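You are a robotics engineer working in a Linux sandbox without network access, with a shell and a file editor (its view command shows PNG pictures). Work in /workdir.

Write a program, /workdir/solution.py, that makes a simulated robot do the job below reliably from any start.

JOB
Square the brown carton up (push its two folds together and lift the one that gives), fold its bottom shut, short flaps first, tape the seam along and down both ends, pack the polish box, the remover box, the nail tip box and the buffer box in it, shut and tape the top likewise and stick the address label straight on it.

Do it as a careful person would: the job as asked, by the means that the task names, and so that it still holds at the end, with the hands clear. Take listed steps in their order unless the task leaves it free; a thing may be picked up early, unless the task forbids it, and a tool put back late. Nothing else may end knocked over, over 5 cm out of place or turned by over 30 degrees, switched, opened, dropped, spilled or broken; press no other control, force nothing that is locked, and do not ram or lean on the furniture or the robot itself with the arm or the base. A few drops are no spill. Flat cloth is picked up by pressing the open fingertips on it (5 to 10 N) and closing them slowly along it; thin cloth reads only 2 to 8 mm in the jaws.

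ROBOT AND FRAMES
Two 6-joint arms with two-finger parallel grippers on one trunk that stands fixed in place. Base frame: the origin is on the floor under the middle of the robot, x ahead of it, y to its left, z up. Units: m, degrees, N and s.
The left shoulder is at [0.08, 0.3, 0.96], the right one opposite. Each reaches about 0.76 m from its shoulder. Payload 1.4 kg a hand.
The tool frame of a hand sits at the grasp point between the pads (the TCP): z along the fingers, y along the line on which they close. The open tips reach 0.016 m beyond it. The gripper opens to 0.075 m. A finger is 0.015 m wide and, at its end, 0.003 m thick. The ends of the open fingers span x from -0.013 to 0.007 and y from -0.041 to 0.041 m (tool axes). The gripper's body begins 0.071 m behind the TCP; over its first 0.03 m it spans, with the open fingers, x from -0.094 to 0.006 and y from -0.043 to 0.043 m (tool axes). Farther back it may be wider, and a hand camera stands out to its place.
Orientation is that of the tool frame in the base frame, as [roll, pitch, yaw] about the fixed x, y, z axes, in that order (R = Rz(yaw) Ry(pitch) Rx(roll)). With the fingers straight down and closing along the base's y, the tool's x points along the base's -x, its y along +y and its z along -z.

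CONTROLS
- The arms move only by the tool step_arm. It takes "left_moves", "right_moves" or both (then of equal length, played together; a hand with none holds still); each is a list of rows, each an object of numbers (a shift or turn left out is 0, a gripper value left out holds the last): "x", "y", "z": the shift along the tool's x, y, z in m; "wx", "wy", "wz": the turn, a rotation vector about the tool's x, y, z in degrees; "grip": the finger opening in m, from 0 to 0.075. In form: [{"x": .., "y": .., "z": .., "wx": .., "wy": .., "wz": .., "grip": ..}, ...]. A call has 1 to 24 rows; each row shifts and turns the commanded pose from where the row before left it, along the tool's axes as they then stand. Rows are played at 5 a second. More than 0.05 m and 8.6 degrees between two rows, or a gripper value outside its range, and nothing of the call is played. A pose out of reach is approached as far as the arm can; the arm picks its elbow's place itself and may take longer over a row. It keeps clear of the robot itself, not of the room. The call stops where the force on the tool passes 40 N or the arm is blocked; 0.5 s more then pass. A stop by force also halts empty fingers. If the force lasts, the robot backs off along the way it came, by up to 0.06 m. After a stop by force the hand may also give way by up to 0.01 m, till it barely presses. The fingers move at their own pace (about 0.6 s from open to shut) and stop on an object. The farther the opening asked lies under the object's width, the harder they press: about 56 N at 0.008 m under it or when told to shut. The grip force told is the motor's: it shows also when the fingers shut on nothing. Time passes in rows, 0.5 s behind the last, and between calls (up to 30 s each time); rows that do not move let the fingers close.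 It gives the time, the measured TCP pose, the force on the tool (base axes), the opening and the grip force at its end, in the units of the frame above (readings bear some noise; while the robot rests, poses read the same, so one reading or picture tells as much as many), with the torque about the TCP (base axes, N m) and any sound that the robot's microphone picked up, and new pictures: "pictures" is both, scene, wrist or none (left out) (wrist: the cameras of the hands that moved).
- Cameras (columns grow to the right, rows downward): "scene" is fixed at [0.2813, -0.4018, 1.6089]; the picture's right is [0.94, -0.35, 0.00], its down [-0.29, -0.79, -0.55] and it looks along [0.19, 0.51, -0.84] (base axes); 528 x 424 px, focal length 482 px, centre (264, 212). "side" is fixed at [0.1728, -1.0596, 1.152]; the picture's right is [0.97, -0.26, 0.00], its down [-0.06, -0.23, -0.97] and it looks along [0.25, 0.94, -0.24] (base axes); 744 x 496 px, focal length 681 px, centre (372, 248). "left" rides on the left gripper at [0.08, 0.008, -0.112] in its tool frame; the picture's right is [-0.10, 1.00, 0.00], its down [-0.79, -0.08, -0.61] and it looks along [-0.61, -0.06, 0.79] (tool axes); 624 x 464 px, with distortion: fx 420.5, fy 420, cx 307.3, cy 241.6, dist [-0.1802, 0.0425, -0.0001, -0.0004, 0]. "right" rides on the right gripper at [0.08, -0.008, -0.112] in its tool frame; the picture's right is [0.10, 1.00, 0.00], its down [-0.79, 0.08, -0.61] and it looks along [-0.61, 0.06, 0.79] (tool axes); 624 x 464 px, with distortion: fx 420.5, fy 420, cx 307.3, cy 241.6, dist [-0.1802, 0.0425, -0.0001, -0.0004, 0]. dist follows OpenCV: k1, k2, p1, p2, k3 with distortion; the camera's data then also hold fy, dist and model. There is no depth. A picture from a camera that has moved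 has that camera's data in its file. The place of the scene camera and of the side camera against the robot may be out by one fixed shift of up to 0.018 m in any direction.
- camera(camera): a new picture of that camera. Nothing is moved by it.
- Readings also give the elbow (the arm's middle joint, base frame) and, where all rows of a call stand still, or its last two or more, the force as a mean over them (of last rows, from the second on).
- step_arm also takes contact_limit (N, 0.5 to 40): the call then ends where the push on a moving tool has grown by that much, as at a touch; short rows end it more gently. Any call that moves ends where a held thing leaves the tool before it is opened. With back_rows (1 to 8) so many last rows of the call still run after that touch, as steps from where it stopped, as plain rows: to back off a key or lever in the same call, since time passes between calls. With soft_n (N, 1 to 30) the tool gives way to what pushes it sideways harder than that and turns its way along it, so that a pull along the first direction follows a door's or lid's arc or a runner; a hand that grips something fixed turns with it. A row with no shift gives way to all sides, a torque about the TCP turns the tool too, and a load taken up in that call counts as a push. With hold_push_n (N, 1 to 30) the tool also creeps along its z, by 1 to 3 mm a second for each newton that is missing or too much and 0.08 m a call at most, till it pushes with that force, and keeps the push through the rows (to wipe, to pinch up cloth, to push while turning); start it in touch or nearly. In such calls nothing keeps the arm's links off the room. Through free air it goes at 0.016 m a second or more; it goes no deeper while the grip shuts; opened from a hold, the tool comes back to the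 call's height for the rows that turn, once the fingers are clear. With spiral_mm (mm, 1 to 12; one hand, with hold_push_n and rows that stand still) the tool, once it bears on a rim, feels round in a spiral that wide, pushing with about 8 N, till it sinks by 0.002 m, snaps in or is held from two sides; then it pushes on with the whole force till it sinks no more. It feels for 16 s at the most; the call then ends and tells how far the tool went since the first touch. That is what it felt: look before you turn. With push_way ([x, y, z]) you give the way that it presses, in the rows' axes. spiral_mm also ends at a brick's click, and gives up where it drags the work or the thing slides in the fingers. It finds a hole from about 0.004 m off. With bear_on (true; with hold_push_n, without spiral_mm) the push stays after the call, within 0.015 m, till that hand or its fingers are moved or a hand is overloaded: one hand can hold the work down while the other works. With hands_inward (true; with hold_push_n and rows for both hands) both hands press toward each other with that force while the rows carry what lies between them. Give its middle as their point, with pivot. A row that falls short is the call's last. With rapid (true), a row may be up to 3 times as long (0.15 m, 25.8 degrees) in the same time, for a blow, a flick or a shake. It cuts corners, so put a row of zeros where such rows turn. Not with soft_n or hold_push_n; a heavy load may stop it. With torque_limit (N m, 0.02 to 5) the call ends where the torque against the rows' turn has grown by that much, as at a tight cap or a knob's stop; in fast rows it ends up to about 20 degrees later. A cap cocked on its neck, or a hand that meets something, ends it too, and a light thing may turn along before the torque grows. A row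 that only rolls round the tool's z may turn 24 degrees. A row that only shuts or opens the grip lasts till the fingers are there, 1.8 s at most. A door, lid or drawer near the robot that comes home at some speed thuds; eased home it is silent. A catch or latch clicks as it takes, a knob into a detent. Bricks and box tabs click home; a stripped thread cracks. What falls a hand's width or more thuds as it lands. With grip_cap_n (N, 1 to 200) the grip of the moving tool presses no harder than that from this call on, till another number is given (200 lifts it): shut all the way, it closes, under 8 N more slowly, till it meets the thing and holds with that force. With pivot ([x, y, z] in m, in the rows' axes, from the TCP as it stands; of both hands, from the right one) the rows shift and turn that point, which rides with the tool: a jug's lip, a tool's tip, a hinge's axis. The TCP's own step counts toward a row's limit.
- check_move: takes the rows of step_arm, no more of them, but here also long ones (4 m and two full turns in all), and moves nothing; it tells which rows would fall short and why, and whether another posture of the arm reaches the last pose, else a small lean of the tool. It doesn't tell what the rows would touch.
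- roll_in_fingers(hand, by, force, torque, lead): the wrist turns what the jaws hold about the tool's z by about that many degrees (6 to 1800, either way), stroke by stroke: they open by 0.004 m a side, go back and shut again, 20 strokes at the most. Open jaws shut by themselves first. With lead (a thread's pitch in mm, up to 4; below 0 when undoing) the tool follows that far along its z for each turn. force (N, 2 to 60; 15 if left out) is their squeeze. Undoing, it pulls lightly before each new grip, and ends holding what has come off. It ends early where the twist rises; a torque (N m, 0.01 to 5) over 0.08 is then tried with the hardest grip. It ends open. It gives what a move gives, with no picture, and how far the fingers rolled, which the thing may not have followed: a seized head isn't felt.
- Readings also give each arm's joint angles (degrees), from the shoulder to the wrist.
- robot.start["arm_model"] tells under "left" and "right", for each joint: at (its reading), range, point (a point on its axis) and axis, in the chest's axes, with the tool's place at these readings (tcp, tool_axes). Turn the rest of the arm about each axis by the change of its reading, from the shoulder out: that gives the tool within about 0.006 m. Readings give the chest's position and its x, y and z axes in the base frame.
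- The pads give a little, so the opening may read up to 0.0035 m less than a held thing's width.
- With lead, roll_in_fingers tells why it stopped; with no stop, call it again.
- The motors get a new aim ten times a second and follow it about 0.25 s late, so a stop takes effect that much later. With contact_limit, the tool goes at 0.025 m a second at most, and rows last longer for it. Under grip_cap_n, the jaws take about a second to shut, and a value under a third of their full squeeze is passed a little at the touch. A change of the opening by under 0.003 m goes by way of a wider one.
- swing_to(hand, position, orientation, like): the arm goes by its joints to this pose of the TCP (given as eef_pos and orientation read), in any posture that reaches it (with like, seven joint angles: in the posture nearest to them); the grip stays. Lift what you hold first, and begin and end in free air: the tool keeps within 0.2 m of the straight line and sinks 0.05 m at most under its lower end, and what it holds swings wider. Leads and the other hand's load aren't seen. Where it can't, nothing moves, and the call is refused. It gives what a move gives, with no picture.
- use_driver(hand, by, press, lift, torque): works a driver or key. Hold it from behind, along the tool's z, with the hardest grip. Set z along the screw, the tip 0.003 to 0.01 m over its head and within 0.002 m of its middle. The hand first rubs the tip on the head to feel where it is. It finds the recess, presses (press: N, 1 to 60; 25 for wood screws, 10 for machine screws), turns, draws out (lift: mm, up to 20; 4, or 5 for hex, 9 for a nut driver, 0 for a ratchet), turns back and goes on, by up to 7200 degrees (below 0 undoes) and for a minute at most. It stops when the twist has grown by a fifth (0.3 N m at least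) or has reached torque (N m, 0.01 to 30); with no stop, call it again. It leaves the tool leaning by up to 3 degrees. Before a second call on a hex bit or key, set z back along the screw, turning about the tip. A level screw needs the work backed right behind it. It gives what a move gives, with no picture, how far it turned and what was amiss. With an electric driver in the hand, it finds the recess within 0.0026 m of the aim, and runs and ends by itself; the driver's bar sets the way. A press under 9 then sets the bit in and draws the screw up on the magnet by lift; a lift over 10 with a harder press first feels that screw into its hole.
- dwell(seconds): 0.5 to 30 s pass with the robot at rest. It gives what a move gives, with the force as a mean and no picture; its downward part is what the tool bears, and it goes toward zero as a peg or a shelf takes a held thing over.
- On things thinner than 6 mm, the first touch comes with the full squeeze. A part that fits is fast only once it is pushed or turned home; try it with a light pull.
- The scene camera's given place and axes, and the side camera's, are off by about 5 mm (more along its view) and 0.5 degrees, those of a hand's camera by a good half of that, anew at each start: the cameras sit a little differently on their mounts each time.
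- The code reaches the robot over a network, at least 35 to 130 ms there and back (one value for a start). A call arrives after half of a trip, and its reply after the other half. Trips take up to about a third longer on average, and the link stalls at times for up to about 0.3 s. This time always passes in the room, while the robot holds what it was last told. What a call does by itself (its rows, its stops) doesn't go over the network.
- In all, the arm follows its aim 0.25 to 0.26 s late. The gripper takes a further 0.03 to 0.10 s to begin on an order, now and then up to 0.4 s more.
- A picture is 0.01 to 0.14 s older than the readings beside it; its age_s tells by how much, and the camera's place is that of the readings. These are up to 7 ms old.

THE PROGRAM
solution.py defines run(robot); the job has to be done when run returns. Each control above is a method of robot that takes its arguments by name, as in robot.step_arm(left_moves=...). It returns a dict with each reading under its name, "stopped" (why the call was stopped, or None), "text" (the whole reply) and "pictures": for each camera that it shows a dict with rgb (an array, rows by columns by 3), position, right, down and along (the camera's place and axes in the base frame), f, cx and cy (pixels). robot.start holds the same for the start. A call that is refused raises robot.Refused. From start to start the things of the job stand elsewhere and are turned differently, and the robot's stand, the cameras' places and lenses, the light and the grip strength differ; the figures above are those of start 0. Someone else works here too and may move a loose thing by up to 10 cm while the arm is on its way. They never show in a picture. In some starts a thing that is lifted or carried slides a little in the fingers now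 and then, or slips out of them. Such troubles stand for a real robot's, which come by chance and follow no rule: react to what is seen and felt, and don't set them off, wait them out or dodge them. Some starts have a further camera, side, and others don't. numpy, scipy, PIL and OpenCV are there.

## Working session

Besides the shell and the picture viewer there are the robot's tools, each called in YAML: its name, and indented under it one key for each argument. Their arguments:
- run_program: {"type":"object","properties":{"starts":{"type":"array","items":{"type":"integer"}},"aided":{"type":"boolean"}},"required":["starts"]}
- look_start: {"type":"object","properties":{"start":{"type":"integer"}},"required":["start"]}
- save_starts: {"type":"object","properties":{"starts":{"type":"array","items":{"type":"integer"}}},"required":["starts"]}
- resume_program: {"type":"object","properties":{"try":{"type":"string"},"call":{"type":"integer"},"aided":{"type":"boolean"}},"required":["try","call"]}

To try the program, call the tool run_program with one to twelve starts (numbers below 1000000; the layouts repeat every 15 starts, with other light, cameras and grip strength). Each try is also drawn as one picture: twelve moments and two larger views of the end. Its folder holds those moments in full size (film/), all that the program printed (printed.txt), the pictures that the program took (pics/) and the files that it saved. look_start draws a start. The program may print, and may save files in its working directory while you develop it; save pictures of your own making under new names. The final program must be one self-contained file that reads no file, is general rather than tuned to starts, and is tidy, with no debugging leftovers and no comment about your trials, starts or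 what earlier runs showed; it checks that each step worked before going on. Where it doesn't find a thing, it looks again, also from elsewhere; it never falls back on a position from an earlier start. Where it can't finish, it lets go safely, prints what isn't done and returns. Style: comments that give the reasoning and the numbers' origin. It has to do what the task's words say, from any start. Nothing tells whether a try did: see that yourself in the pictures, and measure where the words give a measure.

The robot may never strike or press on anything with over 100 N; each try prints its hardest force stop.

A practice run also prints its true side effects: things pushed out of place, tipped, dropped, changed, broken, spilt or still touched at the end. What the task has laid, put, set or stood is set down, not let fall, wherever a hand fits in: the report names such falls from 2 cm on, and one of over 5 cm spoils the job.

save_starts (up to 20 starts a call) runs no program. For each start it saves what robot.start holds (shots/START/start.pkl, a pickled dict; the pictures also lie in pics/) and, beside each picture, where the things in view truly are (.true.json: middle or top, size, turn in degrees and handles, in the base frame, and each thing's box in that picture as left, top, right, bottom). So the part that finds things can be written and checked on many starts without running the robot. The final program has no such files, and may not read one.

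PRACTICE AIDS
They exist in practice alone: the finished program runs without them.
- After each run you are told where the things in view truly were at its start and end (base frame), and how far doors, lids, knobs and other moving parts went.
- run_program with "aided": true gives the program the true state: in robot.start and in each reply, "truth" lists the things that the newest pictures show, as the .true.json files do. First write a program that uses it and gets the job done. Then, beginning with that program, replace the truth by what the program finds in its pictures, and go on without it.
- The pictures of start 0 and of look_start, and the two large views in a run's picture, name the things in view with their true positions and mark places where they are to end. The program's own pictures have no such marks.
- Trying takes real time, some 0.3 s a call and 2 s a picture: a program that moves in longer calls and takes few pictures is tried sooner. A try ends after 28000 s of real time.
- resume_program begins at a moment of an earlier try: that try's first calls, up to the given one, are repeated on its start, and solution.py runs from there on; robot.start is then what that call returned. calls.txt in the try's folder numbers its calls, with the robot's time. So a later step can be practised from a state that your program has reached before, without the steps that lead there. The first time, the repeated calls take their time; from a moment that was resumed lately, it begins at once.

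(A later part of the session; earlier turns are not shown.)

```bash
cd /workdir && cat src/d_bench.py
```

```text
# ---------------------------------------------------------------------------------------------
# The bench: where everything is, and how the hands get about among it.
# ---------------------------------------------------------------------------------------------

def lack(value, wanted):
    """The cost of a margin that is less than wanted."""
    return 3 * max(0.0, 1 - value / wanted) ** 2


def leaning(lean, dip):
    """Tool axes with the fingers' flat sides facing left and right, the wrist leant to the left."""
    return turn(X, -lean) @ hand_axes(0, dip)


def both(value):
    return dict.fromkeys(SIDE, value)


class Bench:
    def __init__(self, robot):
        self.arms = Arms(robot)
        self.eyes = Eyes(robot, self.arms)
        self.things = {"stand": STAND}  # cuboids to keep clear of, by name
        self.places = {}  # poses of the gun, the label and the boxes
        self.carton = None
        self.edge = None  # x of the table's front edge

    # ----- planning

    def blocks(self, *but):
        return Blocks([part for name, parts in self.things.items() if name not in but for part in parts])

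    def shape(self, hand, q, opening):
        """Balls round the fingers with what they hold, and round the rest of the arm."""
        T = chain(hand, q)[0]
        *fingers, body = hand_parts(T, opening)
        if hand in self.arms.load:
            fingers.append(apply(T, self.arms.load[hand][0]))
        return balls_of(np.vstack(fingers)), np.vstack([balls_of(body), arm_balls(hand, q)])

    def strain(self, stances, blocks, carton=None, opening=0.0):
        """How near the worst stance comes to joint limits and collisions; fingers may touch the carton."""
        costs = []
        for stance in stances:
            cost, shapes = 0.0, []
            for hand, T in stance.items():
                q = joints_for(hand, T)
                fingers, arm = self.shape(hand, np.clip(q, LOWEST, HIGHEST), opening)
                shapes.append(np.vstack([fingers, arm]))
                cost += sum(lack(room, 14) for room in np.minimum(q - LOWEST, HIGHEST - q))
                cost += lack(blocks.gap(fingers), 0.01) + lack(blocks.gap(arm), 0.02)
                cost += lack((arm[:, 2] - arm[:, 3]).min() - TABLE, 0.02)
                cost += lack(carton.gap(arm), 0.012) if carton else 0.0
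            costs.append(cost + (lack(apart(*shapes), 0.04) if len(shapes) == 2 else 0.0))
        return max(costs)

    def choose(self, stances, *ranges, opening=0.0):
        """The parameters, within ranges of (preferred, low, high), that make stances(...) easiest."""
        blocks, carton = self.blocks(), Blocks(self.carton.parts())
        return search(lambda *how: self.strain(stances(*how), blocks, carton, opening), *ranges)

    def crowding(self, carton, overhang=0.0):
        """How near the carton comes to other things and to the table's edge."""
        corners = np.array(carton.parts())
        points = np.vstack([corners + share * (corners[:, np.arange(8) ^ 2] - corners) for share in (0, 0.33)])
        points = points.reshape(-1, 3)
        return (lack(self.blocks().gap(balls_of(points)), 0.018)
                + lack(points[:, 0].min() + overhang - self.edge, 0.035))

    def travel(self, goal, grip=None):
        """Take hands through free air: by their joints, by the lowest of some routes that is clear."""
        arms = self.arms
        blocks = Blocks(sum(self.things.values(), [cuboid(0.15, 2, -2, 2, 0, TABLE)])
                        + (self.carton.parts() if self.carton else []))

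        def joints(hand, T, lift):
            return np.clip(joints_for(hand, shifted(T, lift * UP)), LOWEST, HIGHEST)

        def route(rise, drop, by_park=False):
            stops = [[joints(hand, arms.at(hand), 0), joints(hand, arms.at(hand), rise), *[PARKED] * by_park,
                      joints(hand, T, drop), joints(hand, T, 0)] for hand, T in goal.items()]
            stops = np.array(stops).transpose(1, 0, 2)
            return np.vstack([stops[:1]] + [np.linspace(a, b, math.ceil(np.abs(b - a).max() / 6) + 1)[1:]
                                            for a, b in zip(stops, stops[1:])])

        def risk(way):
            gaps = []
            for angles in way:
                q = {hand: arms.joints(hand) for hand in SIDE} | dict(zip(goal, angles))
                shapes = {hand: np.vstack(self.shape(hand, q[hand], arms.opening(hand))) for hand in SIDE}
                gaps.append([blocks.gap(shapes[hand]) for hand in goal] + [apart(*shapes.values())])
            gaps, steps = np.array(gaps), 0.004 * np.arange(len(way))[:, None]
            # Near its ends a route can be no clearer than they are.
            wanted = np.minimum(0.035, np.minimum(gaps[0] + steps, gaps[-1] + steps[::-1]))
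            return np.maximum(wanted - gaps - 0.004, 0).max() + 0.0003 * len(way)

        lifts = (0.0, 0.06, 0.14, 0.24)
        way = min([route(rise, drop) for rise in lifts for drop in lifts] + [route(0.1, 0.1, True)], key=risk)
        arms.move(*[{hand: chain(hand, q)[0] for hand, q in zip(goal, angles)} for angles in way[1:]],
                  speed=0.24, rest=2, grip=grip)
        arms.settle(goal)

    def park(self, *hands):
        self.travel({hand: chain(hand, PARKED)[0] for hand in hands})

    def look_at(self, target, headings, dip=82, away=0.36, gaze=30):
        """Aim the cameras of the hands named in headings at a point, and take their views.

        gaze is the line of sight's angle to the fingers; beyond 32 degrees they are in its way.
        """
        blocks, stance = self.blocks(), {hand: self.arms.at(hand) for hand in SIDE if hand not in headings}
        carton = Blocks(self.carton.parts())
        for hand, wish in headings.items():
            aside = 0.03 * SIDE[hand] * Y * (len(headings) - 1)  # two hands each keep to their side

            def aimed(heading, pitch, roll, far):
                axes = hand_axes(heading, pitch, roll)
                return {hand: tip_pose(target + aside - far * axes @ (-sin(gaze), 0, cos(gaze)), axes, EYE)}

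            def cost(*how):
                sight = balls_of(np.linspace(apply(aimed(*how)[hand], EYE), target, 6)[1:4], 0.03)
                return self.strain([stance | aimed(*how)], blocks, carton, 0.075) + lack(blocks.gap(sight), 0.05)

            stance |= aimed(*search(cost, (wish, wish - 40, wish + 40), (dip, dip - 40, dip + 30), (0, -30, 30),
                                    (away, away - 0.06, away + 0.1)))
        self.travel({hand: stance[hand] for hand in headings})
        return self.eyes.views(*headings)

    # ----- finding things

    def find_flat_carton(self):
        """Roughly, anywhere on the table: by the fixed cameras, else by the hands' from two places."""
        for swing in (None, 25, 50):
            if swing:
                self.travel({hand: chain(hand, PARKED + vec(swing, 0, 0, 0, 0, 0))[0] for hand in SIDE})
            views = self.eyes.views(*(SIDE if swing else self.eyes.fixed))
            spot = locate(views, "card", (HEIGHT + 2 * FLAP, LENGTH + WIDTH), (0.4, 0, TABLE), 0.4,
                          range(-60, 61, 4))
            if spot is not None:
                self.carton = Carton(*spot[:2, 3], yaw_of(spot), 2, lying=True)
                return self.fit_carton(views)
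        raise Trouble("the flat carton was not found")

    def fit_carton(self, views, corner=0, flaps=0, shift=0.03):
        """Bring self.carton up to date; the arguments tell how unsure its shape is. Gives the match."""
        old = self.carton
        legs = 5 * (not old.lying and min(old.lower) < 60)  # it sways when it stands on open flaps
        fit = Fit(views, "card", lambda values: Carton(*values, lying=old.lying).parts(), old.values,
                  [shift, shift, 300 * shift, corner, *np.broadcast_to(flaps, 4), legs, 0, legs, 0])
        if fit.match > 0.6:
            self.carton = Carton(*fit.values, lying=old.lying)
        return fit.match

    def carton_views(self):
        yaw = yaw_of(self.carton.spot)
        middle = np.vstack(self.carton.parts()).mean(axis=0)
        views = self.look_at(middle, {hand: yaw - 55 * s for hand, s in SIDE.items()}, away=0.4)
        return views + self.eyes.views("scene")

    def see_carton(self, views=None, **unsure):
        """Fit the carton in the given views or in new ones; if it isn't where it was, seek it."""
        if views and self.fit_carton(views, **unsure) > 0.8:
            return
        views = self.carton_views()
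        if self.fit_carton(views, **unsure) > 0.75:
            return
        yaw = yaw_of(self.carton.spot)
        size = np.ptp(apply(inv(self.carton.spot), np.vstack(self.carton.parts())), axis=0)[:2]
        spot = locate(views, "card", size, self.carton.frame[:3, 3], 0.25, yaw + np.arange(-45, 46, 5))
        if spot is not None:
            self.carton = self.carton.at(spot)
        if self.fit_carton(self.carton_views(), **unsure) < 0.7:
            raise Trouble("the carton does not look as it should")

    def sighting(self, view, spread):
        """The flat carton's pose in a camera's frame, and the Fit that gave it."""
        spot, parts = self.carton.spot, self.carton.at(level(0, 0, 0)).parts()
        view.clear *= cv2.erode(np.uint8(view.value > 0.42), np.ones((5, 5)))  # no part of it is in shade

        def placed(x):
            return spot @ pose(x[:3], spin(x[3:]))

        fit = Fit([view], "card", lambda x: [apply(placed(x), part - TABLE * UP) for part in parts], np.zeros(6), spread)
        return inv(view.T) @ placed(fit.values), fit

    def calibrate(self):
        """Find the joints' offsets and the cameras' mounts that make all views of the flat carton agree."""
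        arms, eyes, sights, tips = self.arms, self.eyes, [], {}
        middle = self.carton.spot[:3, 3]
        for hand, s in SIDE.items():
            bearing, views = atan(*(middle - SHOULDER[hand])[1::-1]), []
            for heading, dip in ((70, 100), (45, 62), (0, 105), (-10, 58), (-50, 68), (-70, 100)):
                views += self.look_at(middle, {hand: bearing + s * heading}, dip)
                seen, fit = self.sighting(views[-1], [0.03] * 3 + [4] * 3)
                if fit.match > 0.75:  # beside the fit's own error, play in the joints: 2 mm, 0.4 degrees
                    noise = fit.covariance + np.diag([0.002] * 3 + [0.4] * 3) ** 2
                    sights.append((hand, arms.joints(hand) - arms.offset[hand], seen,
                                   np.linalg.cholesky(np.linalg.inv(noise)).T))
            tips[hand] = fingertip_in(views, apply(arms.at(hand), APEX))
            self.park(hand)
        # How far the joints (degrees) and a camera's mount (m, degrees) are commonly off.
        usual = vec(0.6, 0.6, 1.0, 1.5, 1.5, 2.5, 0.003, 0.003, 0.003, 0.3, 0.3, 0.3)

        def corrected(x):
            return {hand: (error[:6], eyes.mount[hand] @ pose(error[6:9], spin(error[9:])))
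                    for hand, error in zip(SIDE, x[3:].reshape(2, -1) * usual)}

        def misfit(x):
            spot, better, terms = level(*x[:3]), corrected(x), [x[3:]]
            for hand, q, seen, weight in sights:
                offset, mount = better[hand]
                found = chain(hand, q + offset)[0] @ mount @ seen
                terms.append(weight @ [*apply(inv(spot), found[:3, 3]), *twist(spot, found)])
            for hand, (_, mount) in better.items():  # the fingertip is seen to within 0.003 radians
                apex = apply(inv(mount), APEX)
                terms.append((apex[:2] / apex[2] - tips[hand]) / 0.003)
            # A stray sighting counts less.
            return np.concatenate(terms[:1] + [term / (1 + term @ term / 12) ** 0.35 for term in terms[1:]])

        x = least_squares(misfit, [*self.carton.values[:3], *np.zeros(2 * len(usual))], x_scale="jac").x
        return level(*x[:3]), corrected(x)

    def survey(self):
        """Calibrate on the flat carton, again if it was moved meanwhile, and find everything else."""
        self.arms.move(grip=both(0.0), rest=1)
        self.park(*SIDE)
        self.find_flat_carton()
        for _ in range(3):
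            before = self.carton.spot
            spot, better = self.calibrate()
            self.find_flat_carton()
            if distance(before, self.carton.spot) < 0.005:
                break
        self.carton = self.carton.at(spot)
        for hand in SIDE:
            self.arms.offset[hand], self.eyes.mount[hand] = better[hand]
        views = self.eyes.views(*self.eyes.fixed)
        for camera, view in zip(self.eyes.fixed, views):
            seen, fit = self.sighting(view, [0.015] * 3 + [0.5, 0.5, 1])
            if fit.match > 0.6:
                view.T = self.eyes.mount[camera] = spot @ inv(seen)
        # The boxes are for the left hand and the gun for the right: seek each on that side.
        self.find_board(views, spot[:3, 3] + 0.37 * Y)
        self.find_gun(spot[:3, 3] + (-0.05, -0.3, 0), 0.3)
        # The gun's board lies 0.03 from the table's edge; the leaflet stands 0.38 or more behind
        # that edge, 0.27 high and leaning back.
        self.edge = self.things["gun board"][0][:, 0].mean() - 0.2
        foot = pose((self.edge + 0.385, spot[1, 3], TABLE), turn(Y, 15))
        self.things["leaflet"] = [apply(foot, cuboid(0, 0.1, -0.3, 0.35, -0.05, 0.28))]

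    def seek(self, hand, colour, parts, near, reach, views=(), match=0.6):
        """The level pose of a thing whose first part is a cuboid round its origin, at the height of near.

        It is sought in the given views, then in that hand's from one place after another.
        """
        size = np.ptp(parts[0], axis=0)[:2]
        for heading, aside in ((None, 0), (0, 0), (-45, 0), (45, 0), (20, 0.15), (-20, -0.15), (10, 0)):
            if heading is not None:
                bearing = atan(*(near - SHOULDER[hand])[1::-1])
                views = self.look_at(near + aside * Y, {hand: bearing + heading}, 100, 0.4, 22)
            spot = locate(views, colour, size, near, reach, range(-90, 90, 5)) if views else None
            if spot is not None:
                spot, quality = max((self.refine(views, colour, parts, spot @ level(0, 0, end, 0))
                                     for end in (0, 180)[:len(parts)]), key=lambda found: found[1])
                if quality > match:
                    return spot
                near = spot[:3, 3]
        raise Trouble(f"nothing {colour} of the right size was found")

    @staticmethod
    def refine(views, colour, parts, spot):
        """The level pose near spot at which the parts best cover a colour, and how well all of them show."""
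        def placed(x):
            return level(*x, spot[2, 3])

        fit = Fit(views, colour, lambda x: [apply(placed(x), part) for part in parts],
                  [*spot[:2, 3], yaw_of(spot)], (0.02, 0.02, 15))
        spot = placed(fit.values)
        seen = min(max(view.sample(view.clear, apply(spot, part)[None]).mean() for view in views) for part in parts)
        return spot, fit.match * min(1.0, 0.1 + 1.5 * seen)

    def find_board(self, views, near):
        """The green board, and on it the four boxes and the label's feeder."""
        board, views = self.seek("left", "green", [GREEN_BOARD], near, 0.3, views[:1], 0), []
        for heading in (-35, 35):
            views += self.look_at(board[:3, 3], {"left": heading}, 105, 0.44, 26)
            board = self.seek("left", "green", [GREEN_BOARD], board[:3, 3], 0.15, views, 0)
        for name in BOXES:
            self.find_box(name, board[:3, 3], 0.3, views)
        if np.median([apply(inv(board), self.places[name][:3, 3])[0] for name in BOXES]) > 0:
            board = board @ level(0, 0, 180, 0)  # the feeder is on the half without the boxes
        self.things["green board"] = [apply(board, GREEN_BOARD)]
        self.find_label(board @ pose(LABEL_ON_BOARD), views)

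    def find_box(self, name, near, reach, views=()):
        colour, (_, _, height) = BOXES[name]
        self.places[name] = self.seek("left", colour, [box_shape(name)], vec(*near[:2], BOARD + height / 2), reach, views)
        self.things[name] = [apply(self.places[name], box_shape(name))]

    def find_label(self, spot, views):
        self.places["label"], match = self.refine(views, "white", [LABEL], spot)
        self.things["feeder"] = [apply(self.places["label"], FEEDER)]
        return match

    def find_gun(self, near, reach, views=()):
        """By its red parts: the handle and the hub of the roll."""
        gun = self.places["gun"] = self.seek("right", "red", [HANDLE, HUB], vec(*near[:2], BOARD + GUN_HALF), reach, views)
        self.things.setdefault("gun board", [apply(gun, GUN_BOARD)])
        self.things["gun"] = [apply(gun, part) for part in (
            HANDLE, cuboid(0.09, 0.194, -0.023, 0.081, -GUN_HALF, GUN_HALF),
            cuboid(0.19, 0.25, -0.045, 0.03, -GUN_HALF, GUN_HALF))]
```

```bash
cd /workdir && cat src/e_square.py src/f_close.py src/z_run.py
```

```text
# ---------------------------------------------------------------------------------------------
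# The job.
# ---------------------------------------------------------------------------------------------

def lying(wall, angle):
    """The lying carton whose lowest wall has its middle at that pose."""
    return Carton(*apply(wall, (0, -WIDTH / 2 * cos(angle), 0))[:2], yaw_of(wall), angle, lying=True)


def on_folds(wall, angle, how, force=0.0, out=0.0, up=(0.0, 0.0)):
    """Shut fingers with one corner of their tips on the lying carton's folds, between its two layers.

    how is their place along the folds, then both hands' outward leans, then their dips.
    """
    along, leans, dips = how[0], how[1:3], how[3:]
    places = (vec(along, LENGTH / 2 + CARD * sin(angle) + out, CARD),
              vec(along, -LENGTH / 2 - WIDTH * cos(angle) - out, CARD + WIDTH * sin(angle)))
    ways = (vec(0, -max(cos(angle), 0.4), 0), vec(0, max(cos(angle), 0.4), -sin(angle)))
    stance = {}
    for i, (hand, s) in enumerate(SIDE.items()):
        axes = leaning(s * leans[i], dips[i]) @ turn(UP, -8 * s)
        T = wall @ tip_pose(places[i] + up[i] * UP, axes, APEX - 0.002 * s * Y)
        stance[hand] = pushing(hand, T, force * wall[:3, :3] @ ways[i])
    return stance


class Job(Bench):

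    def approach(self, plan, grip):
        """Travel to the stance that plan() gives first; plan anew if the carton was moved meanwhile."""
        for _ in range(4):
            stance, *chosen = plan()
            self.travel(stance, grip)
            before = self.carton
            match = self.fit_carton(self.eyes.views("scene", *stance))
            close, self.carton = self.carton, before  # it was seen better from farther off
            if match > 0.7 and distance(before.spot, close.spot) < 0.007:
                return chosen
            self.see_carton()
            if distance(before.spot, self.carton.spot) < 0.004:
                self.travel(stance)
                return chosen
        raise Trouble("the carton does not keep still")

    # ----- squaring up

    def square_up(self):
        """Push the folds together while the right one, which gives, is lifted; then set the creases."""
        arms = self.arms
        for higher in (0, 0.001, -0.001, 0.002, 0, 0.003, -0.002):
            try:
                self.make_room()
                self.open_folds(higher)
            except Trouble:
                arms.move({hand: shifted(arms.at(hand), 0.005 * s * Y + 0.05 * UP) for hand, s in SIDE.items()})
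            self.see_carton(corner=30)
            if self.carton.corner > 55:
                return
        raise Trouble("the carton does not stay open")

    def lowest_wall(self):
        corner = self.carton.corner if self.carton.corner > 5 else 2.0  # flat, its layers gape by 2 degrees
        return self.carton.spot @ pose((0, WIDTH / 2 * cos(corner), 0)), corner

    def plan_opening(self, freedom):
        """Where within so many m to open the carton, how far to slide it as it rises, how to hold it, the cost."""
        (start, _), blocks = self.lowest_wall(), self.blocks()
        crowded = self.crowding(lying(start, 2), 0.08)

        def cost(x, y, yaw, later, *how):
            wall = start @ level(x, y, yaw, 0)
            end = wall @ pose(later * Y)
            return (self.strain([on_folds(wall, 2, how, out=0.007), on_folds(end, 95, how)], blocks)
                    + max(0.0, self.crowding(lying(wall, 2), 0.08) - crowded) + self.crowding(lying(end, 135), 0.08))

        best = search(cost, *[(0, -k * freedom, k * freedom) for k in (1, 0.5, 200)], (0, -0.09, 0),
                      (0, -0.03, 0.03), (14, 10, 15), (14, 10, 15), (84, 62, 88), (84, 62, 88))
        return start @ level(*best[:3], 0), best[3], best[4:], cost(*best)

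    def make_room(self):
        """Where things are in the way of opening it, slide the flat carton aside between upright fingers."""
        goal, _, _, cost = self.plan_opening(0.1)
        if self.carton.corner > 5 or self.plan_opening(0.0)[-1] < cost + 0.5:
            return

        def plan():
            start, blocks = self.lowest_wall()[0], self.blocks("gun board", "green board")
            how = search(lambda *how: self.strain([on_folds(wall, 2, how, out=0.007) for wall in (start, goal)], blocks),
                         (0, -0.035, 0.035), (0, -14, 5), (0, -14, 5), (84, 55, 88), (84, 55, 88))
            return on_folds(start, 2, how, out=0.008, up=(0.12, 0.12)), start, how

        start, how = self.approach(plan, both(0.0))
        low = (-0.002, -0.005)
        self.arms.move(on_folds(start, 2, how, out=0.008, up=(0.015, 0.01)), speed=0.1)
        self.arms.move(on_folds(start, 2, how, out=0.008, up=low), on_folds(start, 2, how, 4, up=low),
                       on_folds(goal, 2, how, 4, up=low), on_folds(goal, 2, how, out=0.006),
                       on_folds(goal, 2, how, out=0.006, up=(0.03, 0.03)), speed=0.04)
        self.carton = lying(goal, 2)
        self.see_carton()

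    def open_folds(self, higher):
        """The flat walls have a lever of only 3 mm, and only if both pushes act between the two layers.

        So the fingers' heights are measured from where they feel the table.
        """
        arms = self.arms

        def plan():
            wall, later, how, _ = self.plan_opening(0.0)
            return on_folds(wall, self.lowest_wall()[1], how, out=0.008, up=(0.12, 0.12)), wall, later, how

        wall, later, how = self.approach(plan, both(0.0))
        corner, up = self.lowest_wall()[1], vec(0, 0)
        arms.move(on_folds(wall, corner, how, out=0.008, up=(0.015, 0.01)), speed=0.1)
        if corner == 2:
            on_table = 0.0007 - vec(CARD, CARD + WIDTH * sin(2))
            arms.move(on_folds(wall, 2, how, out=0.008, up=on_table - 0.005), speed=0.03, rest=1)
            expected = on_folds(wall, 2, how, out=0.008, up=on_table)
            felt = [(apply(arms.at(hand), APEX) - apply(expected[hand], APEX))[2] for hand in SIDE]
            up = np.clip(felt, -0.004, 0.003) + (0, higher)

        def too_wide(angle):
            """By how much the fingers are farther apart than the folds would be at that angle."""
            return (np.linalg.norm(apply(arms.at("left"), APEX) - apply(arms.at("right"), APEX))
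                    - math.sqrt(LENGTH ** 2 + WIDTH ** 2 + 2 * LENGTH * WIDTH * cos(max(angle, corner))))

        def rise(*angles):
            """The creases resist with up to 0.4 N m: the force needed falls as the lever grows."""
            arms.move(*[on_folds(wall @ pose(later * Y * ramp(a, 20, 90)), a, how, np.clip(5.2 / sin(a), 6.5, 26), up=up)
                        for a in np.maximum(angles, corner)], rest=2)
            return too_wide(angles[-1])

        arms.move(on_folds(wall, corner, how, out=0.008, up=up), on_folds(wall, corner, how, 7, up=up), speed=0.04, rest=1)
        if too_wide(2) < -0.02 or rise(2, 3, 4, 5, 6, 7, 8) < -0.05:
            raise Trouble("a finger slid over its fold")
        if abs(rise(9, 10, 11, 12, 13.5, 15, 17, 20, 23, 26, 30, 35, 40)) > 0.012:
            arms.move(on_folds(wall, 6, how, 3, up=up))
            raise Trouble("the fold did not give")
        rise(50, 60, 70, 80, 90, 97)

        # The creases spring back by some 50 degrees, so they are bent on to their stop at 135.
        # The right finger bears down meanwhile, for the table to hold the carton by friction.
        wall = wall @ pose(later * Y)

        def over(angle, down, lift=0.0):
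            T = on_folds(wall, angle, how, up=up + lift)["right"]
            return {"right": pushing("right", T, wall[:3, :3] @ (0, down / 4, -down))}

        arms.move(over(100, 8), {"left": on_folds(wall, 90, how, out=0.015, up=(0.05, 0))["left"]})
        self.carton = lying(wall, 97)
        self.park("left")
        arms.move(*[over(a, 7) for a in range(107, 136, 7)], over(136, 10), rest=12)
        arms.move(*[over(a, 1) for a in range(135, 89, -9)], over(90, 0, 0.05))
        self.carton = lying(wall, 84)

    # ----- turning over

    def tip_over(self, axle):
        """Turn the carton a quarter turn away from the robot.

        The fingertips squeeze its end walls at axle, (ahead, up) from its middle, and lift it. Its
        weight swings it round while the hands turn the same way, and it is set down on its next side.
        """
        arms, blocks, old, new = self.arms, self.blocks(), self.carton, self.carton.tipped()
        ahead, up = axle
        high = old.frame[2, 3] - TABLE + up
        low = new.frame[2, 3] - TABLE - ahead
        corners = apply(inv(old.spot), np.vstack(old.parts())) - (ahead, 0, high)
        swing = math.hypot(corners[:, 0].max(), high) + 0.012
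        # While no flaps hold it square, squeezing a little askew keeps the tube from folding up.
        askew = 0.006 * (max(*old.upper, *old.lower) < 60)

        def ends(spot, x, z, dip, lean, force=0.0, out=0.0, turned=0.0):
            stance = {}
            for hand, s in SIDE.items():
                place = vec(x, s * (END + 0.001 + out), z) - s * askew * turn(Y, turned) @ UP
                T = spot @ tip_pose(place, turn(Y, dip - 90) @ leaning(s * lean, 90))
                stance[hand] = pushing(hand, T, -s * force * spot[:3, 1])
            return stance

        first, lean = search(lambda dip, lean: self.strain([ends(old.spot, ahead, high, dip, lean, out=out)
                                                            for out in (0, 0.02)], blocks), (55, 40, 90), (40, 30, 52))

        def cost(x, y, yaw, level_dip, steep):
            spot = level(x, y, yaw)
            return self.crowding(new.at(spot), 0.05 * new.lying) + self.strain(
                [ends(spot, up, swing, level_dip, lean), ends(spot, up, swing, steep, lean),
                 ends(spot, up, low, steep, lean, out=0.025)], blocks)

        x, y, yaw = self.work_spot()
        *place, level_dip, steep = search(cost, (x + 0.04 * new.lying, x - 0.03, x + 0.1), (y, y - 0.1, y + 0.05),
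                                          (yaw, yaw - 20, yaw + 20), (43, 30, 60), (88, 65, 90))
        spot = level(*place)
        self.travel(ends(old.spot, ahead, high + 0.03, first, lean, out=0.035), both(0.0))
        arms.move(ends(old.spot, ahead, high, first, lean, out=0.015), ends(old.spot, ahead, high, first, lean),
                  ends(old.spot, ahead, high, first, lean, 11), speed=0.045, rest=3)
        arms.move(ends(old.spot, ahead, high + 0.03, first, lean, 11),
                  ends(spot, up, swing, level_dip, lean, 11, turned=45), rest=2)
        # One hand at a time: the tip that stays still slips, which lets the weight do its part.
        arms.move({"right": ends(spot, up, swing, steep, lean, 11, turned=70)["right"]},
                  ends(spot, up, swing, steep, lean, 11, turned=90), rest=2)
        arms.move(ends(spot, up, low - 0.001, steep, lean, 11, turned=90), speed=0.045, rest=2)
        arms.move(ends(spot, up, low, steep, lean, turned=90), ends(spot, up, low, steep, lean, out=0.025), speed=0.04)
        self.carton = new.at(spot)

    def work_spot(self):
        """Where both hands reach the carton best: near the robot's middle, facing between the arms."""
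        x, y = search(lambda x, y: self.crowding(Carton(x, y + 0.03, -10, 90)),
                      (max(self.edge + 0.14, 0.36), self.edge + 0.13, self.edge + 0.26), (0.0, -0.3, 0.0))
        return x, y, sum(atan(y - shoulder[1], x - shoulder[0]) for shoulder in SHOULDER.values()) / 2

    def stand_bottom_up(self):
        self.tip_over((-0.031, -0.006))
        self.see_carton(corner=15, flaps=5)

    # ----- shutting the flaps

    def pinch(self, *hands):
        """Shut the fingers on card, which reads 2 to 4 mm in them."""
        self.arms.move(grip=dict.fromkeys(hands, 0.0), rest=5)
        if not all(0.0012 < self.arms.opening(hand) < 0.008 for hand in hands):
            raise Trouble("a flap is not between the fingers")

    def carry_by_short_flaps(self, spot):
        """Pinch both short flaps, which holds the carton square, and set it at a spot."""
        goal = self.carton.at(spot).with_flaps(self.carton.upper[NEAR], 0, self.carton.upper[FAR], 0)

        def pinching(carton, dip, up=0.0):
            return {hand: carton.flap(side) @ tip_pose((CARD / 2, 0, 0.045 + up), hand_axes(-90 * SIDE[hand], dip))
                    for hand, side in zip(SIDE, (LEFT, RIGHT))}

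        def plan():
            dips = self.choose(lambda *dips: [pinching(self.carton, dips[0]), pinching(self.carton, dips[0], 0.06),
                                              pinching(goal, dips[1])], (58, 35, 75), (58, 50, 70), opening=0.05)
            return pinching(self.carton, dips[0], 0.07), *dips

        first, dip = self.approach(plan, both(0.05))
        self.arms.move(pinching(self.carton, first))
        self.pinch(*SIDE)
        self.arms.move(pinching(self.carton, first, 0.005), pinching(goal, dip, 0.005), pinching(goal, dip), rest=2)
        self.carton = goal
        return dip

    def fold_short_flaps(self):
        """Both hands fold them in; then the left one spans their gap and holds both."""
        arms, dip = self.arms, self.carry_by_short_flaps(level(*self.work_spot()))
        carton = self.carton

        def folding(hand, angle, radius, opening, lean, dip):
            """The hand's outer finger bears on the flap at a radius from its crease."""
            s = SIDE[hand]
            place = apply(carton.flap(LEFT if s > 0 else RIGHT, angle), (CARD, 0.008 * s, radius))
            axes = carton.rim[:3, :3] @ leaning(s * lean, dip)
            return {hand: tip_pose(place, axes, APEX + s * opening / 2 * Y)}

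        arms.move(*[folding("left", a, 0.045, 0.04, min(25, a / 2), dip) | folding("right", a, 0.045, 0.04, min(25, a / 2), dip)
                    for a in range(10, 101, 10)], grip=both(0.04), speed=0.05, rest=2)
        self.carton = carton.with_flaps(carton.upper[NEAR], 95, carton.upper[FAR], 95)
        arms.move(folding("right", 102, 0.032, 0.0, 35, dip), grip={"right": 0.0}, rest=1)
        arms.move(folding("left", 97, 0.066, 0.075, 20, 54), grip={"left": 0.075}, rest=1)
        arms.move(folding("left", 96, 0.0675, 0.075, 0, 54), rest=2)

    def fold_long_flaps(self):
        """The far flap is leant over the short ones to keep them down, then both are laid flat.

        One hand always steadies the light carton while the other pushes. The left one ends astride the seam.
        """
        arms, carton = self.arms, self.carton
        near, _, far, _ = carton.upper

        def pinching(angle, heading, dip, back=0.0, force=0.0):
            T = carton.flap(FAR, angle) @ tip_pose((CARD / 2, -0.08, 0.042), hand_axes(heading, dip)) @ pose(-back * UP)
            return {"right": pushing("right", T, -force * carton.rim[:3, 0])}

        def pressing(hand, angle, heading, dip, force=0.0, off=0.0):
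            flap = carton.flap(NEAR if hand == "left" else FAR, angle)
            T = tip_pose(apply(flap, (CARD + 0.001 + off, -0.055, 0.058)), carton.rim[:3, :3] @ hand_axes(heading, dip), APEX)
            return {hand: pushing(hand, T, -force * flap[:3, 0], APEX)}

        def lay_flat(hand, start, how):
            self.travel(pressing(hand, start, *how, off=0.02), {hand: 0.0})
            for angles in (np.linspace(start, 90, 10), [90]):
                arms.move(*[pressing(hand, a, *how, 6 if len(angles) > 1 else 12)
                            | (pinching(45, *grasp, force=4 * cos(a)) if hand == "left" else pressing("left", 90, *left, 12))
                            for a in angles], speed=0.05, rest=2)
            if apply(inv(carton.rim) @ arms.at(hand), APEX)[2] > 0.014:
                raise Trouble("a long flap does not lie flat")

        spanning = {"left": arms.at("left")}
        grasp = self.choose(lambda *how: [spanning | pinching(a, *how) for a in (far, 45)], (90, 90, 90), (30, 10, 50), opening=0.04)
        self.travel(pinching(far, *grasp, back=0.05), {"right": 0.045})
        arms.move(pinching(far, *grasp))
        self.pinch("right")
        arms.move(*[pinching(a, *grasp) for a in np.linspace(far, 45, 6)], rest=2)
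        self.carton = carton.with_flaps(near, 90, 45, 90)

        left = self.choose(lambda *how: [pinching(45, *grasp) | pressing("left", a, *how) for a in (near, 90)],
                           (-75, -100, -55), (48, 35, 65))
        lay_flat("left", near, left)
        arms.move(pinching(55, *grasp), rest=4)
        arms.move(pinching(25, *grasp))
        arms.move(grip={"right": 0.03}, rest=2)
        arms.move(pinching(25, *grasp, back=0.05), speed=0.1)
        self.carton = carton.with_flaps(90, 90, 20, 90)
        right = self.choose(lambda *how: [pressing("left", 90, *left) | pressing("right", a, *how) for a in (10, 90)],
                            (90, 75, 110), (45, 30, 65))
        lay_flat("right", 10, right)
        self.carton = carton.with_flaps(90, 90, 90, 90)

        astride = carton.rim @ tip_pose((0, 0.06, CARD), hand_axes(*left), APEX)
        arms.move({"left": pushing("left", astride, -5 * UP, APEX)}, grip={"left": 0.04}, rest=2)
        arms.move({"left": pushing("left", astride, -16 * UP, APEX)}, rest=1)
        arms.move(pressing("right", 90, *right, off=0.05))


def run(robot):
    job = Job(robot)
```

```bash
cd /workdir && cat dev/hook.py dev/build.py dev/lg.sh dev/gun.py dev/e12.py dev/e13.py dev/e15.py dev/ld.py
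```

```text
# ======================= development harness =======================
import pickle, base64, sys, time, traceback, zlib
np.set_printoptions(precision=3, suppress=True, linewidth=200)
LOG = open("log.txt", "w")
def log(*a): print(*a, file=LOG); LOG.flush()
def where():
    f = sys._getframe(1); out = []
    while f:
        if isinstance(f.f_locals.get("self"), Bench) and f.f_code.co_name[0] != "<" and not f.f_code.co_name.startswith("_"): out.append("%s:%d" % (f.f_code.co_name, f.f_lineno))
        f = f.f_back
    return "<".join(out[:2])
class Spy:
    def __init__(s, robot):
        s.robot, s.start, s.Refused, s.n, s.truth, s.t = robot, robot.start, robot.Refused, 0, {}, 0
        s.note(robot.start)
    def note(s, r):
        s.t = r.get("time", s.t)
        for t in r.get("truth") or []: s.truth[t["name"]] = dict(t, n=s.n)
    def carton(s):
        model = {"left wall": (0, .107, 0), "right wall": (0, -.107, 0), "back wall": (0, 0, .077), "": (0, 0, -.077)}
        piv = {"%s %s flap" % (a, e): (k * x, y, z) for e, k in (("top", 1), ("bottom", -1)) for a, x, y, z in (("left", .0445, .107, 0), ("right", .0445, -.107, 0), ("front", .048, 0, -.077), ("back", .048, 0, .077))}
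        A, B, txt = [], [], []
        fresh = {n[13:]: t for n, t in s.truth.items() if n.startswith("brown carton") and t["n"] >= s.moved}
        w = [t["now"] if "back" not in n else 180 - t["now"] for n, t in fresh.items() if n.endswith("wall")]
        if w: s.w = w[0]
        for n, t in sorted(fresh.items(), key=lambda kv: kv[0].split()[::-1]):
            if n in model: A.append(model[n]); B.append(t["centre"])
            if n in piv: A.append(piv[n]); B.append(t["pivot"]); txt.append("%s%s%.0f" % (n[0], n.split()[1][0].upper(), t["now"]))
        if len(A) < 3: return None, " ".join(txt)
        A, B = np.array(A), np.array(B); A = np.column_stack([A[:, 0], A[:, 1] - A[:, 2] * cos(s.w) * .974, A[:, 2] * sin(s.w)])
        import warnings; warnings.simplefilter("ignore")
        R = Rotation.align_vectors(B - B.mean(0), A - A.mean(0))[0].as_matrix(); K = pose(B.mean(0) - R @ A.mean(0), R)
        return K, "C%s y%.0f p%.0f r%.0f w%.0f %s" % (K[:3, 3], atan(-K[0, 1], K[1, 1]), atan(-K[2, 0], K[2, 2]), math.degrees(math.asin(K[2, 1])), s.w, " ".join(txt))
    moved, w = 0, 2
    def step_arm(s, **k):
        r = s.robot.step_arm(**k); s.n += 1; s.moved = s.n; s.note(r); a = s.job.arms; a.reply = r; txt = ""
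        for h in SIDE:
            if h + "_moves" in k: txt += " %s%s e%s F%s w%.0f" % (h[0].upper(), a.tip(h, pose()), np.int32(np.round((a.read(h) - a.aim[h])[:3, 3] * 1000)), np.int32(np.round(r[h + "_ft_force"])), r[h + "_gripper_width"] * 1000)
        c = s.carton()[1]; same = c == getattr(s, "last", ""); s.last = c
        log(re.sub(r"\[ +", "[", re.sub(r"\b0\.", ".", re.sub(" +", " ", "#%d t%.0f %s%s %s %s %s" % (s.n, s.t, where(), txt, "" if same else "| " + c, "STOP " + r["stopped"][:90] if r["stopped"] else "", " ".join(l[:130] for l in r["text"].split("\n") if re.search("out of reach|sound|heard|thud|click", l[:60])))))))
        for name, cam in SNAP:
            if name in where() and cam in s.job.eyes.mount: s.camera(camera=cam)
        return r
    def camera(s, **k):
        r = s.robot.camera(**k); s.n += 1; s.note(r); return r
    def __getattr__(s, name):
        def call(**k):
            r = getattr(s.robot, name)(**k); s.n += 1; s.note(r); return r
        return call
_fit, _search, _view = Fit.__init__, search, Eyes.view
def _fit2(self, views, colour, model, guess, spread):
    t0 = time.process_time(); _fit(self, views, colour, model, guess, spread); SPY.fits = SPY.__dict__.get("fits", 0) + 1
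    name = {"red": "red tape gun", "white": "address label", **{c: n for n, (c, _) in BOXES.items()}}.get(colour); t = SPY.truth.get(name, {})
    log("   fit%d %s %s m%.2f %s %.1fs true %s" % (SPY.fits, where(), colour, self.match, " ".join(("%.3f" if abs(sp) < .2 else "%.1f") % v for v, sp in zip(self.values, spread) if sp), time.process_time() - t0,
        SPY.carton()[1] if colour == "card" else (t.get("handles", [t.get("centre")])[0], t.get("yaw"))))
    ims = []
    for v in views:
        im = v.rgb[..., ::-1].copy(); im[v.clear < .5, 0] = 120
        cv2.drawContours(im, cv2.findContours(np.uint8(v.colour(colour)[0] > .5), 1, 1)[0], -1, (0, 255, 0), 1)
        for part in model(self.values): cv2.polylines(im, [cv2.convexHull(np.int32(v.pixels(part) * 16))], True, (0, 0, 255), 1, cv2.LINE_AA, 4)
        ims.append(cv2.resize(im, (im.shape[1] * 424 // im.shape[0], 424), interpolation=cv2.INTER_AREA))
    cv2.imwrite("fit%03d.jpg" % SPY.fits, np.hstack(ims))
    pickle.dump(dict(views=[v.name for v in views], colour=colour, guess=guess, spread=spread, values=self.values), open("fit%03d.pkl" % SPY.fits, "wb"))
def _view2(self, camera):
    v = _view(self, camera); v.name = "view%03d_%s.pkl" % (SPY.n, camera)
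    pickle.dump(dict(jpg=cv2.imencode(".png", v.rgb)[1], T=v.T, focal=v.focal, centre=v.centre, clear=np.packbits(v.clear > .5), white=self.white[camera], truth=SPY.truth, K=SPY.carton()[0], at={h: self.arms.at(h) for h in SIDE}), open(v.name, "wb"))
    return v
def search(cost, *ranges):
    t0 = time.process_time(); p = _search(cost, *ranges); c = cost(*p)
    if c > .3 or "look_at" not in where(): log("   search %s %s cost %.2f%s %.1fs" % (where(), " ".join("%.3g" % v for v in p), c, " !!" * int(c > 1.5), time.process_time() - t0))
    return p
Fit.__init__, Eyes.view = _fit2, _view2
def run(robot):
    global SPY
    SPY = Spy(robot)
    if STATE:
        job, SPY.n, SPY.truth, SPY.w = pickle.loads(zlib.decompress(base64.b64decode(STATE))); d = job; job = Job.__new__(Job); job.__dict__.update(d)
        for k, cls in (("arms", Arms), ("eyes", Eyes)): o = cls.__new__(cls); o.__dict__.update(d[k]); o.robot = SPY; setattr(job, k, o)
        job.eyes.arms = job.arms; job.carton = Carton(*d["carton"][0], lying=d["carton"][1])
    else: job = Job(SPY)
    SPY.job = job
    try:
        for step in STEPS:
            log("== %s (call %d)" % (step, SPY.n)); exec(step if "(" in step else "job.%s()" % step, globals(), dict(job=job))
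            d = dict(job.__dict__, carton=(job.carton.values, job.carton.lying))
            for k in ("arms", "eyes"): d[k] = {a: b for a, b in d[k].__dict__.items() if a not in ("robot", "arms")}
            d["arms"]["reply"] = {k: v for k, v in job.arms.reply.items() if k not in ("pictures", "truth", "text")}
            open("state_%s.txt" % re.sub(r"\W", "", step), "w").write("%d\n%s" % (SPY.n, base64.b64encode(zlib.compress(pickle.dumps((d, SPY.n, SPY.truth, SPY.w)))).decode()))
    except Exception as e:
        log(traceback.format_exc()[-700:]); print("FAILED", step, repr(e)[:100])
    print(SPY.carton()[1])
#!/usr/bin/env python3
"""build.py 'step;step' [state file] [snap=name:cam,..] [extra=file]  |  build.py final"""
import sys,glob,py_compile
src="".join(open(f).read() for f in sorted(glob.glob('/workdir/src/*.py')))
if sys.argv[1]!='final':
    state,snap,extra=None,[],''
    for a in sys.argv[2:]:
        if a.startswith('snap='): snap=[tuple(x.split(':')) for x in a[5:].split(',')]
        elif a.startswith('extra='): extra=open(a[6:]).read()
        else: n,state=open(a).read().split('\n'); print('resume at call',n)
    src+=open('/workdir/dev/hook.py').read()+extra+"\nSTEPS=%r\nSNAP=%r\nSTATE=%r\n"%(sys.argv[1].split(';'),snap,state)
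open('/workdir/solution.py','w').write(src); py_compile.compile('/workdir/solution.py',doraise=True)
#!/bin/bash
# lg.sh RUN_startN [from-regex] [max lines] [width]
f=/workdir/runs/$1/log.txt
awk -v p="${2:-.}" '$0 ~ p {s=1} s' $f | grep -v -e '^#[0-9]* t[0-9]* travel.*[^a-zA-Z] *$' -e 'sighting' | sed -E 's/ [bflr][BT]-?0\b//g; s/<[a-z_]+:[0-9]+//; s/ w0\b//g; s/ [0-9.]+s( true|$)/\1/' | head -${3:-60} | cut -c1-${4:-200}

ROLLER = vec(0.235, -0.032, 0)
def gun_pose(p, heading, phi):
    d = turn(UP, heading)[:, 0]
    g = -(math.cos(math.radians(phi)) * UP + math.sin(math.radians(phi)) * d)
    return tip_pose(p, frame_zx(np.cross(UP, d), g), ROLLER)
GUN = np.array([(x, 0, 0, 0.019) for x in (-0.045, -0.015, 0.015, 0.045)] + [(0.142 + 0.04 * math.cos(a), 0.029 + 0.04 * math.sin(a), z, 0.014) for a in np.arange(8) * math.pi / 4 for z in (-0.016, 0.016)]
               + [(x, y, -0.024, 0.006) for x, y in ((0.08, -0.012), (0.12, -0.02), (0.16, -0.028), (0.2, -0.034))] + [(0.235, -0.032, z, 0.013) for z in (-0.016, 0, 0.016)])
def gun_balls(G):
    return np.column_stack([apply(G, GUN[:, :3]), GUN[:, 3]])

def loaded(hand, T, *loads):
    q = joints_for(hand, T)
    if q is None: return T
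    _, pts, axes = chain(hand, q)
    tau = sum(np.einsum("ij,ij->i", axes, np.cross(apply(T, at) - pts, f)) for f, at in loads)
    return chain(hand, q + np.degrees(tau / STIFF))[0]
H = pose((-0.005, 0, -0.003), hand_axes(0, -33.5))
def gun_cmd(C, y, z, phi, fy=0, fz=0, x=0):
    T = C @ gun_pose((x, y, z), -90, phi) @ H
    return loaded("right", T, (UP * 4.7, apply(inv(H), (0.11, 0.015, 0))), (C[:3, :3] @ vec(0, fy, -fz), apply(inv(H), ROLLER)))
def gun_show(b, C, t):
    g = b.truth["red tape gun"]
    G = inv(C) @ b.T("right") @ inv(H)
    h = vec(*g["handles"][0]); t += " truex %.3f" % apply(inv(C), h + (vec(*g["centre"]) - h) * 2.5)[0]
    print("%s roller %s phi %.0f F %s w %.4f foot %s %s %s" % (t, apply(G, ROLLER).round(3), math.degrees(math.atan2(G[1, 0], -G[2, 0])), b.r.get("right_mean force"), b.r["right_gripper_width"], g["foot_top_z"][0], [k for k in b.truth if "tape" in k and "gun" not in k], b.r.get("sound") or ""))

class Roll:
    def __init__(self, b, C): self.b, self.C, self.bias = b, C, np.zeros(3)
    def to(self, y, z, phi, fy=0, fz=0, x=0, step=0.005, show=True, hold=2):
        b, C = self.b, self.C
        b.path(right=gun_cmd(C, y + self.bias[1], z + self.bias[2], phi, fy, fz, x + self.bias[0]), quiet=True, step=step, hold=hold, deg=4)
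        e = vec(x, y, z) - apply(inv(C) @ b.T("right") @ inv(H), ROLLER)
        if fy or fz:
            n = unit((0, fy, -fz)); e -= n * (e @ n)
        self.bias += 0.6 * e
        if show: gun_show(b, C, "%.3f %.3f" % (y, z))

def run(robot):
    b = Bot(robot)
    P = vec(0.385, -0.372, 0.772)
    def show(t):
        g = b.truth["red tape gun"]; print(t, b.r.get("right_mean force"), b.r["right_wrist_torque"], b.r["right_grasp_force"], b.r["right_gripper_width"], b.T("right")[:3, 3], {k: v for k, v in g.items() if k in ("centre", "tilt", "yaw", "handles", "t")}, b.r["time"])
    b.path(right=[pose(P + UP * 0.2, hand_axes(0, 60)), pose(P + UP * 0.06, hand_axes(0, 65))], grip=0.06, quiet=True)
    b.snap("right", "over")
    b.path(right=pose(P, hand_axes(0, 65)), step=0.012, quiet=True)
    b.grip("right", 0.0, grip_cap_n=10, hold=5); show("grip")
    N = vec(0.39 + 0.24, -0.372, 0.748)
    def arc(a): return pushing("right", pose((N + turn(Y, a) @ (P - N)) * vec(0, 1, 1) + X * (0.385 + a * 0.001), hand_axes(0, 65 - 25 * min(1, a / 45))), UP * (2.5 + a / 60), vec(0, 0, 0))
    prev = 0
    for a in (20, 45, 70, 90):
        b.path(right=[arc(t) for t in np.linspace(prev, a, 5)[1:]], step=0.015, hold=2, quiet=True); show(a); prev = a
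        if a in (45, 90): b.snap("side")
    b.grip("right", 0.0, grip_cap_n=200, hold=5); show("tight")
    b.path(right=moved(b.cmd["right"], 0, 0, 0.03), hold=3, step=0.01); show("lift")
    b.snap("right", "hang"); b.snap("side"); print(b.truth["red tape gun"])

def run(robot):
    b = Bot(robot)
    C = pose((0.4066, -0.064, 0.912), turn(UP, -7.3))
    C0 = pose((0.40, -0.06, 0.912), turn(UP, -6))
    g = Roll(b, C)
    b.cmd["left"] = pushing("left", C0 @ tip_pose((0.015, 0.05, 0.008), hand_axes(-25, 35)), vec(0, 0, -16))
    def L(x, z, f=0): return pushing("left", C @ tip_pose((x, 0.05, z), hand_axes(-40, 25)), vec(0, 0, -f))
    b.path(left=[L(0, 0.008), L(0, 0.04), L(-0.05, 0.03)], hold=3, quiet=True); b.state("lifted")
    b.path(left=[L(-0.05, 0.008), L(-0.05, 0.008, 16)], step=0.01, hold=3, quiet=True); b.state("pressed")
    g.to(-0.15, 0.06, 25, step=0.02); g.to(0, 0.05, 20, step=0.02); g.to(0.16, 0.04, 5, step=0.02); g.to(0.15, -0.06, 5, step=0.015)
    print("apart", apart(body("left", b.T("left")), np.vstack([body("right", b.T("right")), gun_balls(b.T("right") @ inv(H))])))
    b.snap("side"); b.snap("scene")
    for z, f in ((-0.055, 2), (-0.035, 2), (-0.02, 4), (-0.005, 4)): g.to(0.12, z, 5, -f, 0)
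    b.state("wall")
    g.to(0.14, 0, 5); g.to(0.13, 0.04, 20, step=0.015)
    for y, x in ((0.095, 0.025), (0.07, 0.018), (0.045, 0.012), (0.01, -0.015), (-0.015, -0.022)):
        for i in range(2): g.to(y, 0.028, 25, x=x, step=0.01, show=False)
        g.to(y, 0.0135, 25, 0, 8, x=x, show=False); g.to(y - 0.01, 0.0135, 25, 0, 8, x=x)
        g.to(y - 0.01, 0.028, 25, x=x, step=0.01, show=False)
    g.to(-0.18, 0.04, 45, step=0.02)
    b.path(left=[L(-0.05, 0.05), C @ tip_pose((-0.04, 0.13, 0.03), hand_axes(-70, 70))], quiet=True)
    b.snap("scene"); b.snap("left"); b.state()

def run(robot):
    b = Bot(robot)
    F = pose((0.59, 0.341, 0.821), turn(UP, -5))
    C = pose((0.4066, -0.064, 0.9135), turn(UP, -7.3))
    def show(t):
        g = b.truth["address label"]; print(t, b.r.get("left_mean force"), b.r["left_gripper_width"], {k: v for k, v in g.items() if k in ("centre", "tilt", "yaw", "foot_top_z", "t")}, b.r["time"], b.r.get("sound"))
    def P(F, x, z=0, dip=8): return F @ tip_pose((x, 0, z), hand_axes(0, dip, -90))
    def go(t, W, **k): b.path(left=W, quiet=True, hold=2, **k); show(t)
    go("ready", [P(F, -0.07, 0.08), P(F, -0.07)], grip=0.03)
    b.snap("left")
    go("in", P(F, -0.029), step=0.01)
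    go("shut", P(F, -0.029), grip=0.0)
    b.snap("left")
    go("pull", P(F, -0.06, 0.005), step=0.005)
    go("pull", P(F, -0.11, 0.015), step=0.008)
    go("up", P(F, -0.11, 0.15))
    b.snap("left"); b.snap("scene")
    G = C @ pose((-0.043, 0, 0), turn(UP, -90))
    b.path(right=[C @ tip_pose((0, -0.2, 0.08), hand_axes(40, 60)), C @ tip_pose((-0.02, -0.06, 0.08), hand_axes(50, 62))], quiet=True, grip=0.0)
    go("over", P(G, -0.029, 0.04, 16))
    b.snap("right")
    go("down", P(G, -0.029, 0.006, 16), step=0.005)
    b.snap("right")
"""offline: load src and saved views"""
import glob,pickle,sys
exec("".join(open(f).read() for f in sorted(glob.glob('/workdir/src/*.py'))))
np.set_printoptions(precision=3, suppress=True, linewidth=200)
def load(name):
    d=pickle.load(open(name,'rb'))
    v=View(dict(rgb=cv2.imdecode(d['jpg'],1),f=d['focal'][0],fy=d['focal'][1],cx=d['centre'][0],cy=d['centre'][1]),d['T'],d['white'])
    v.clear=np.float32(np.unpackbits(d['clear'])[:v.value.size].reshape(v.value.shape)); v.d=d
    return v
def show(views,colour,out='/workdir/v/a.png',parts=(),h=424):
    ims=[]
    for v in views:
        im=v.rgb[...,::-1].copy(); im[v.clear<.5,0]=120
        if colour: cv2.drawContours(im,cv2.findContours(np.uint8(v.colour(colour)[0]>.5),1,1)[0],-1,(0,255,0),1)
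        for part in parts: cv2.polylines(im,[cv2.convexHull(np.int32(v.pixels(part)*16))],True,(0,0,255),1,cv2.LINE_AA,4)
        ims.append(cv2.resize(im,(im.shape[1]*h//im.shape[0],h),interpolation=cv2.INTER_AREA))
    cv2.imwrite(out,np.hstack(ims))
```

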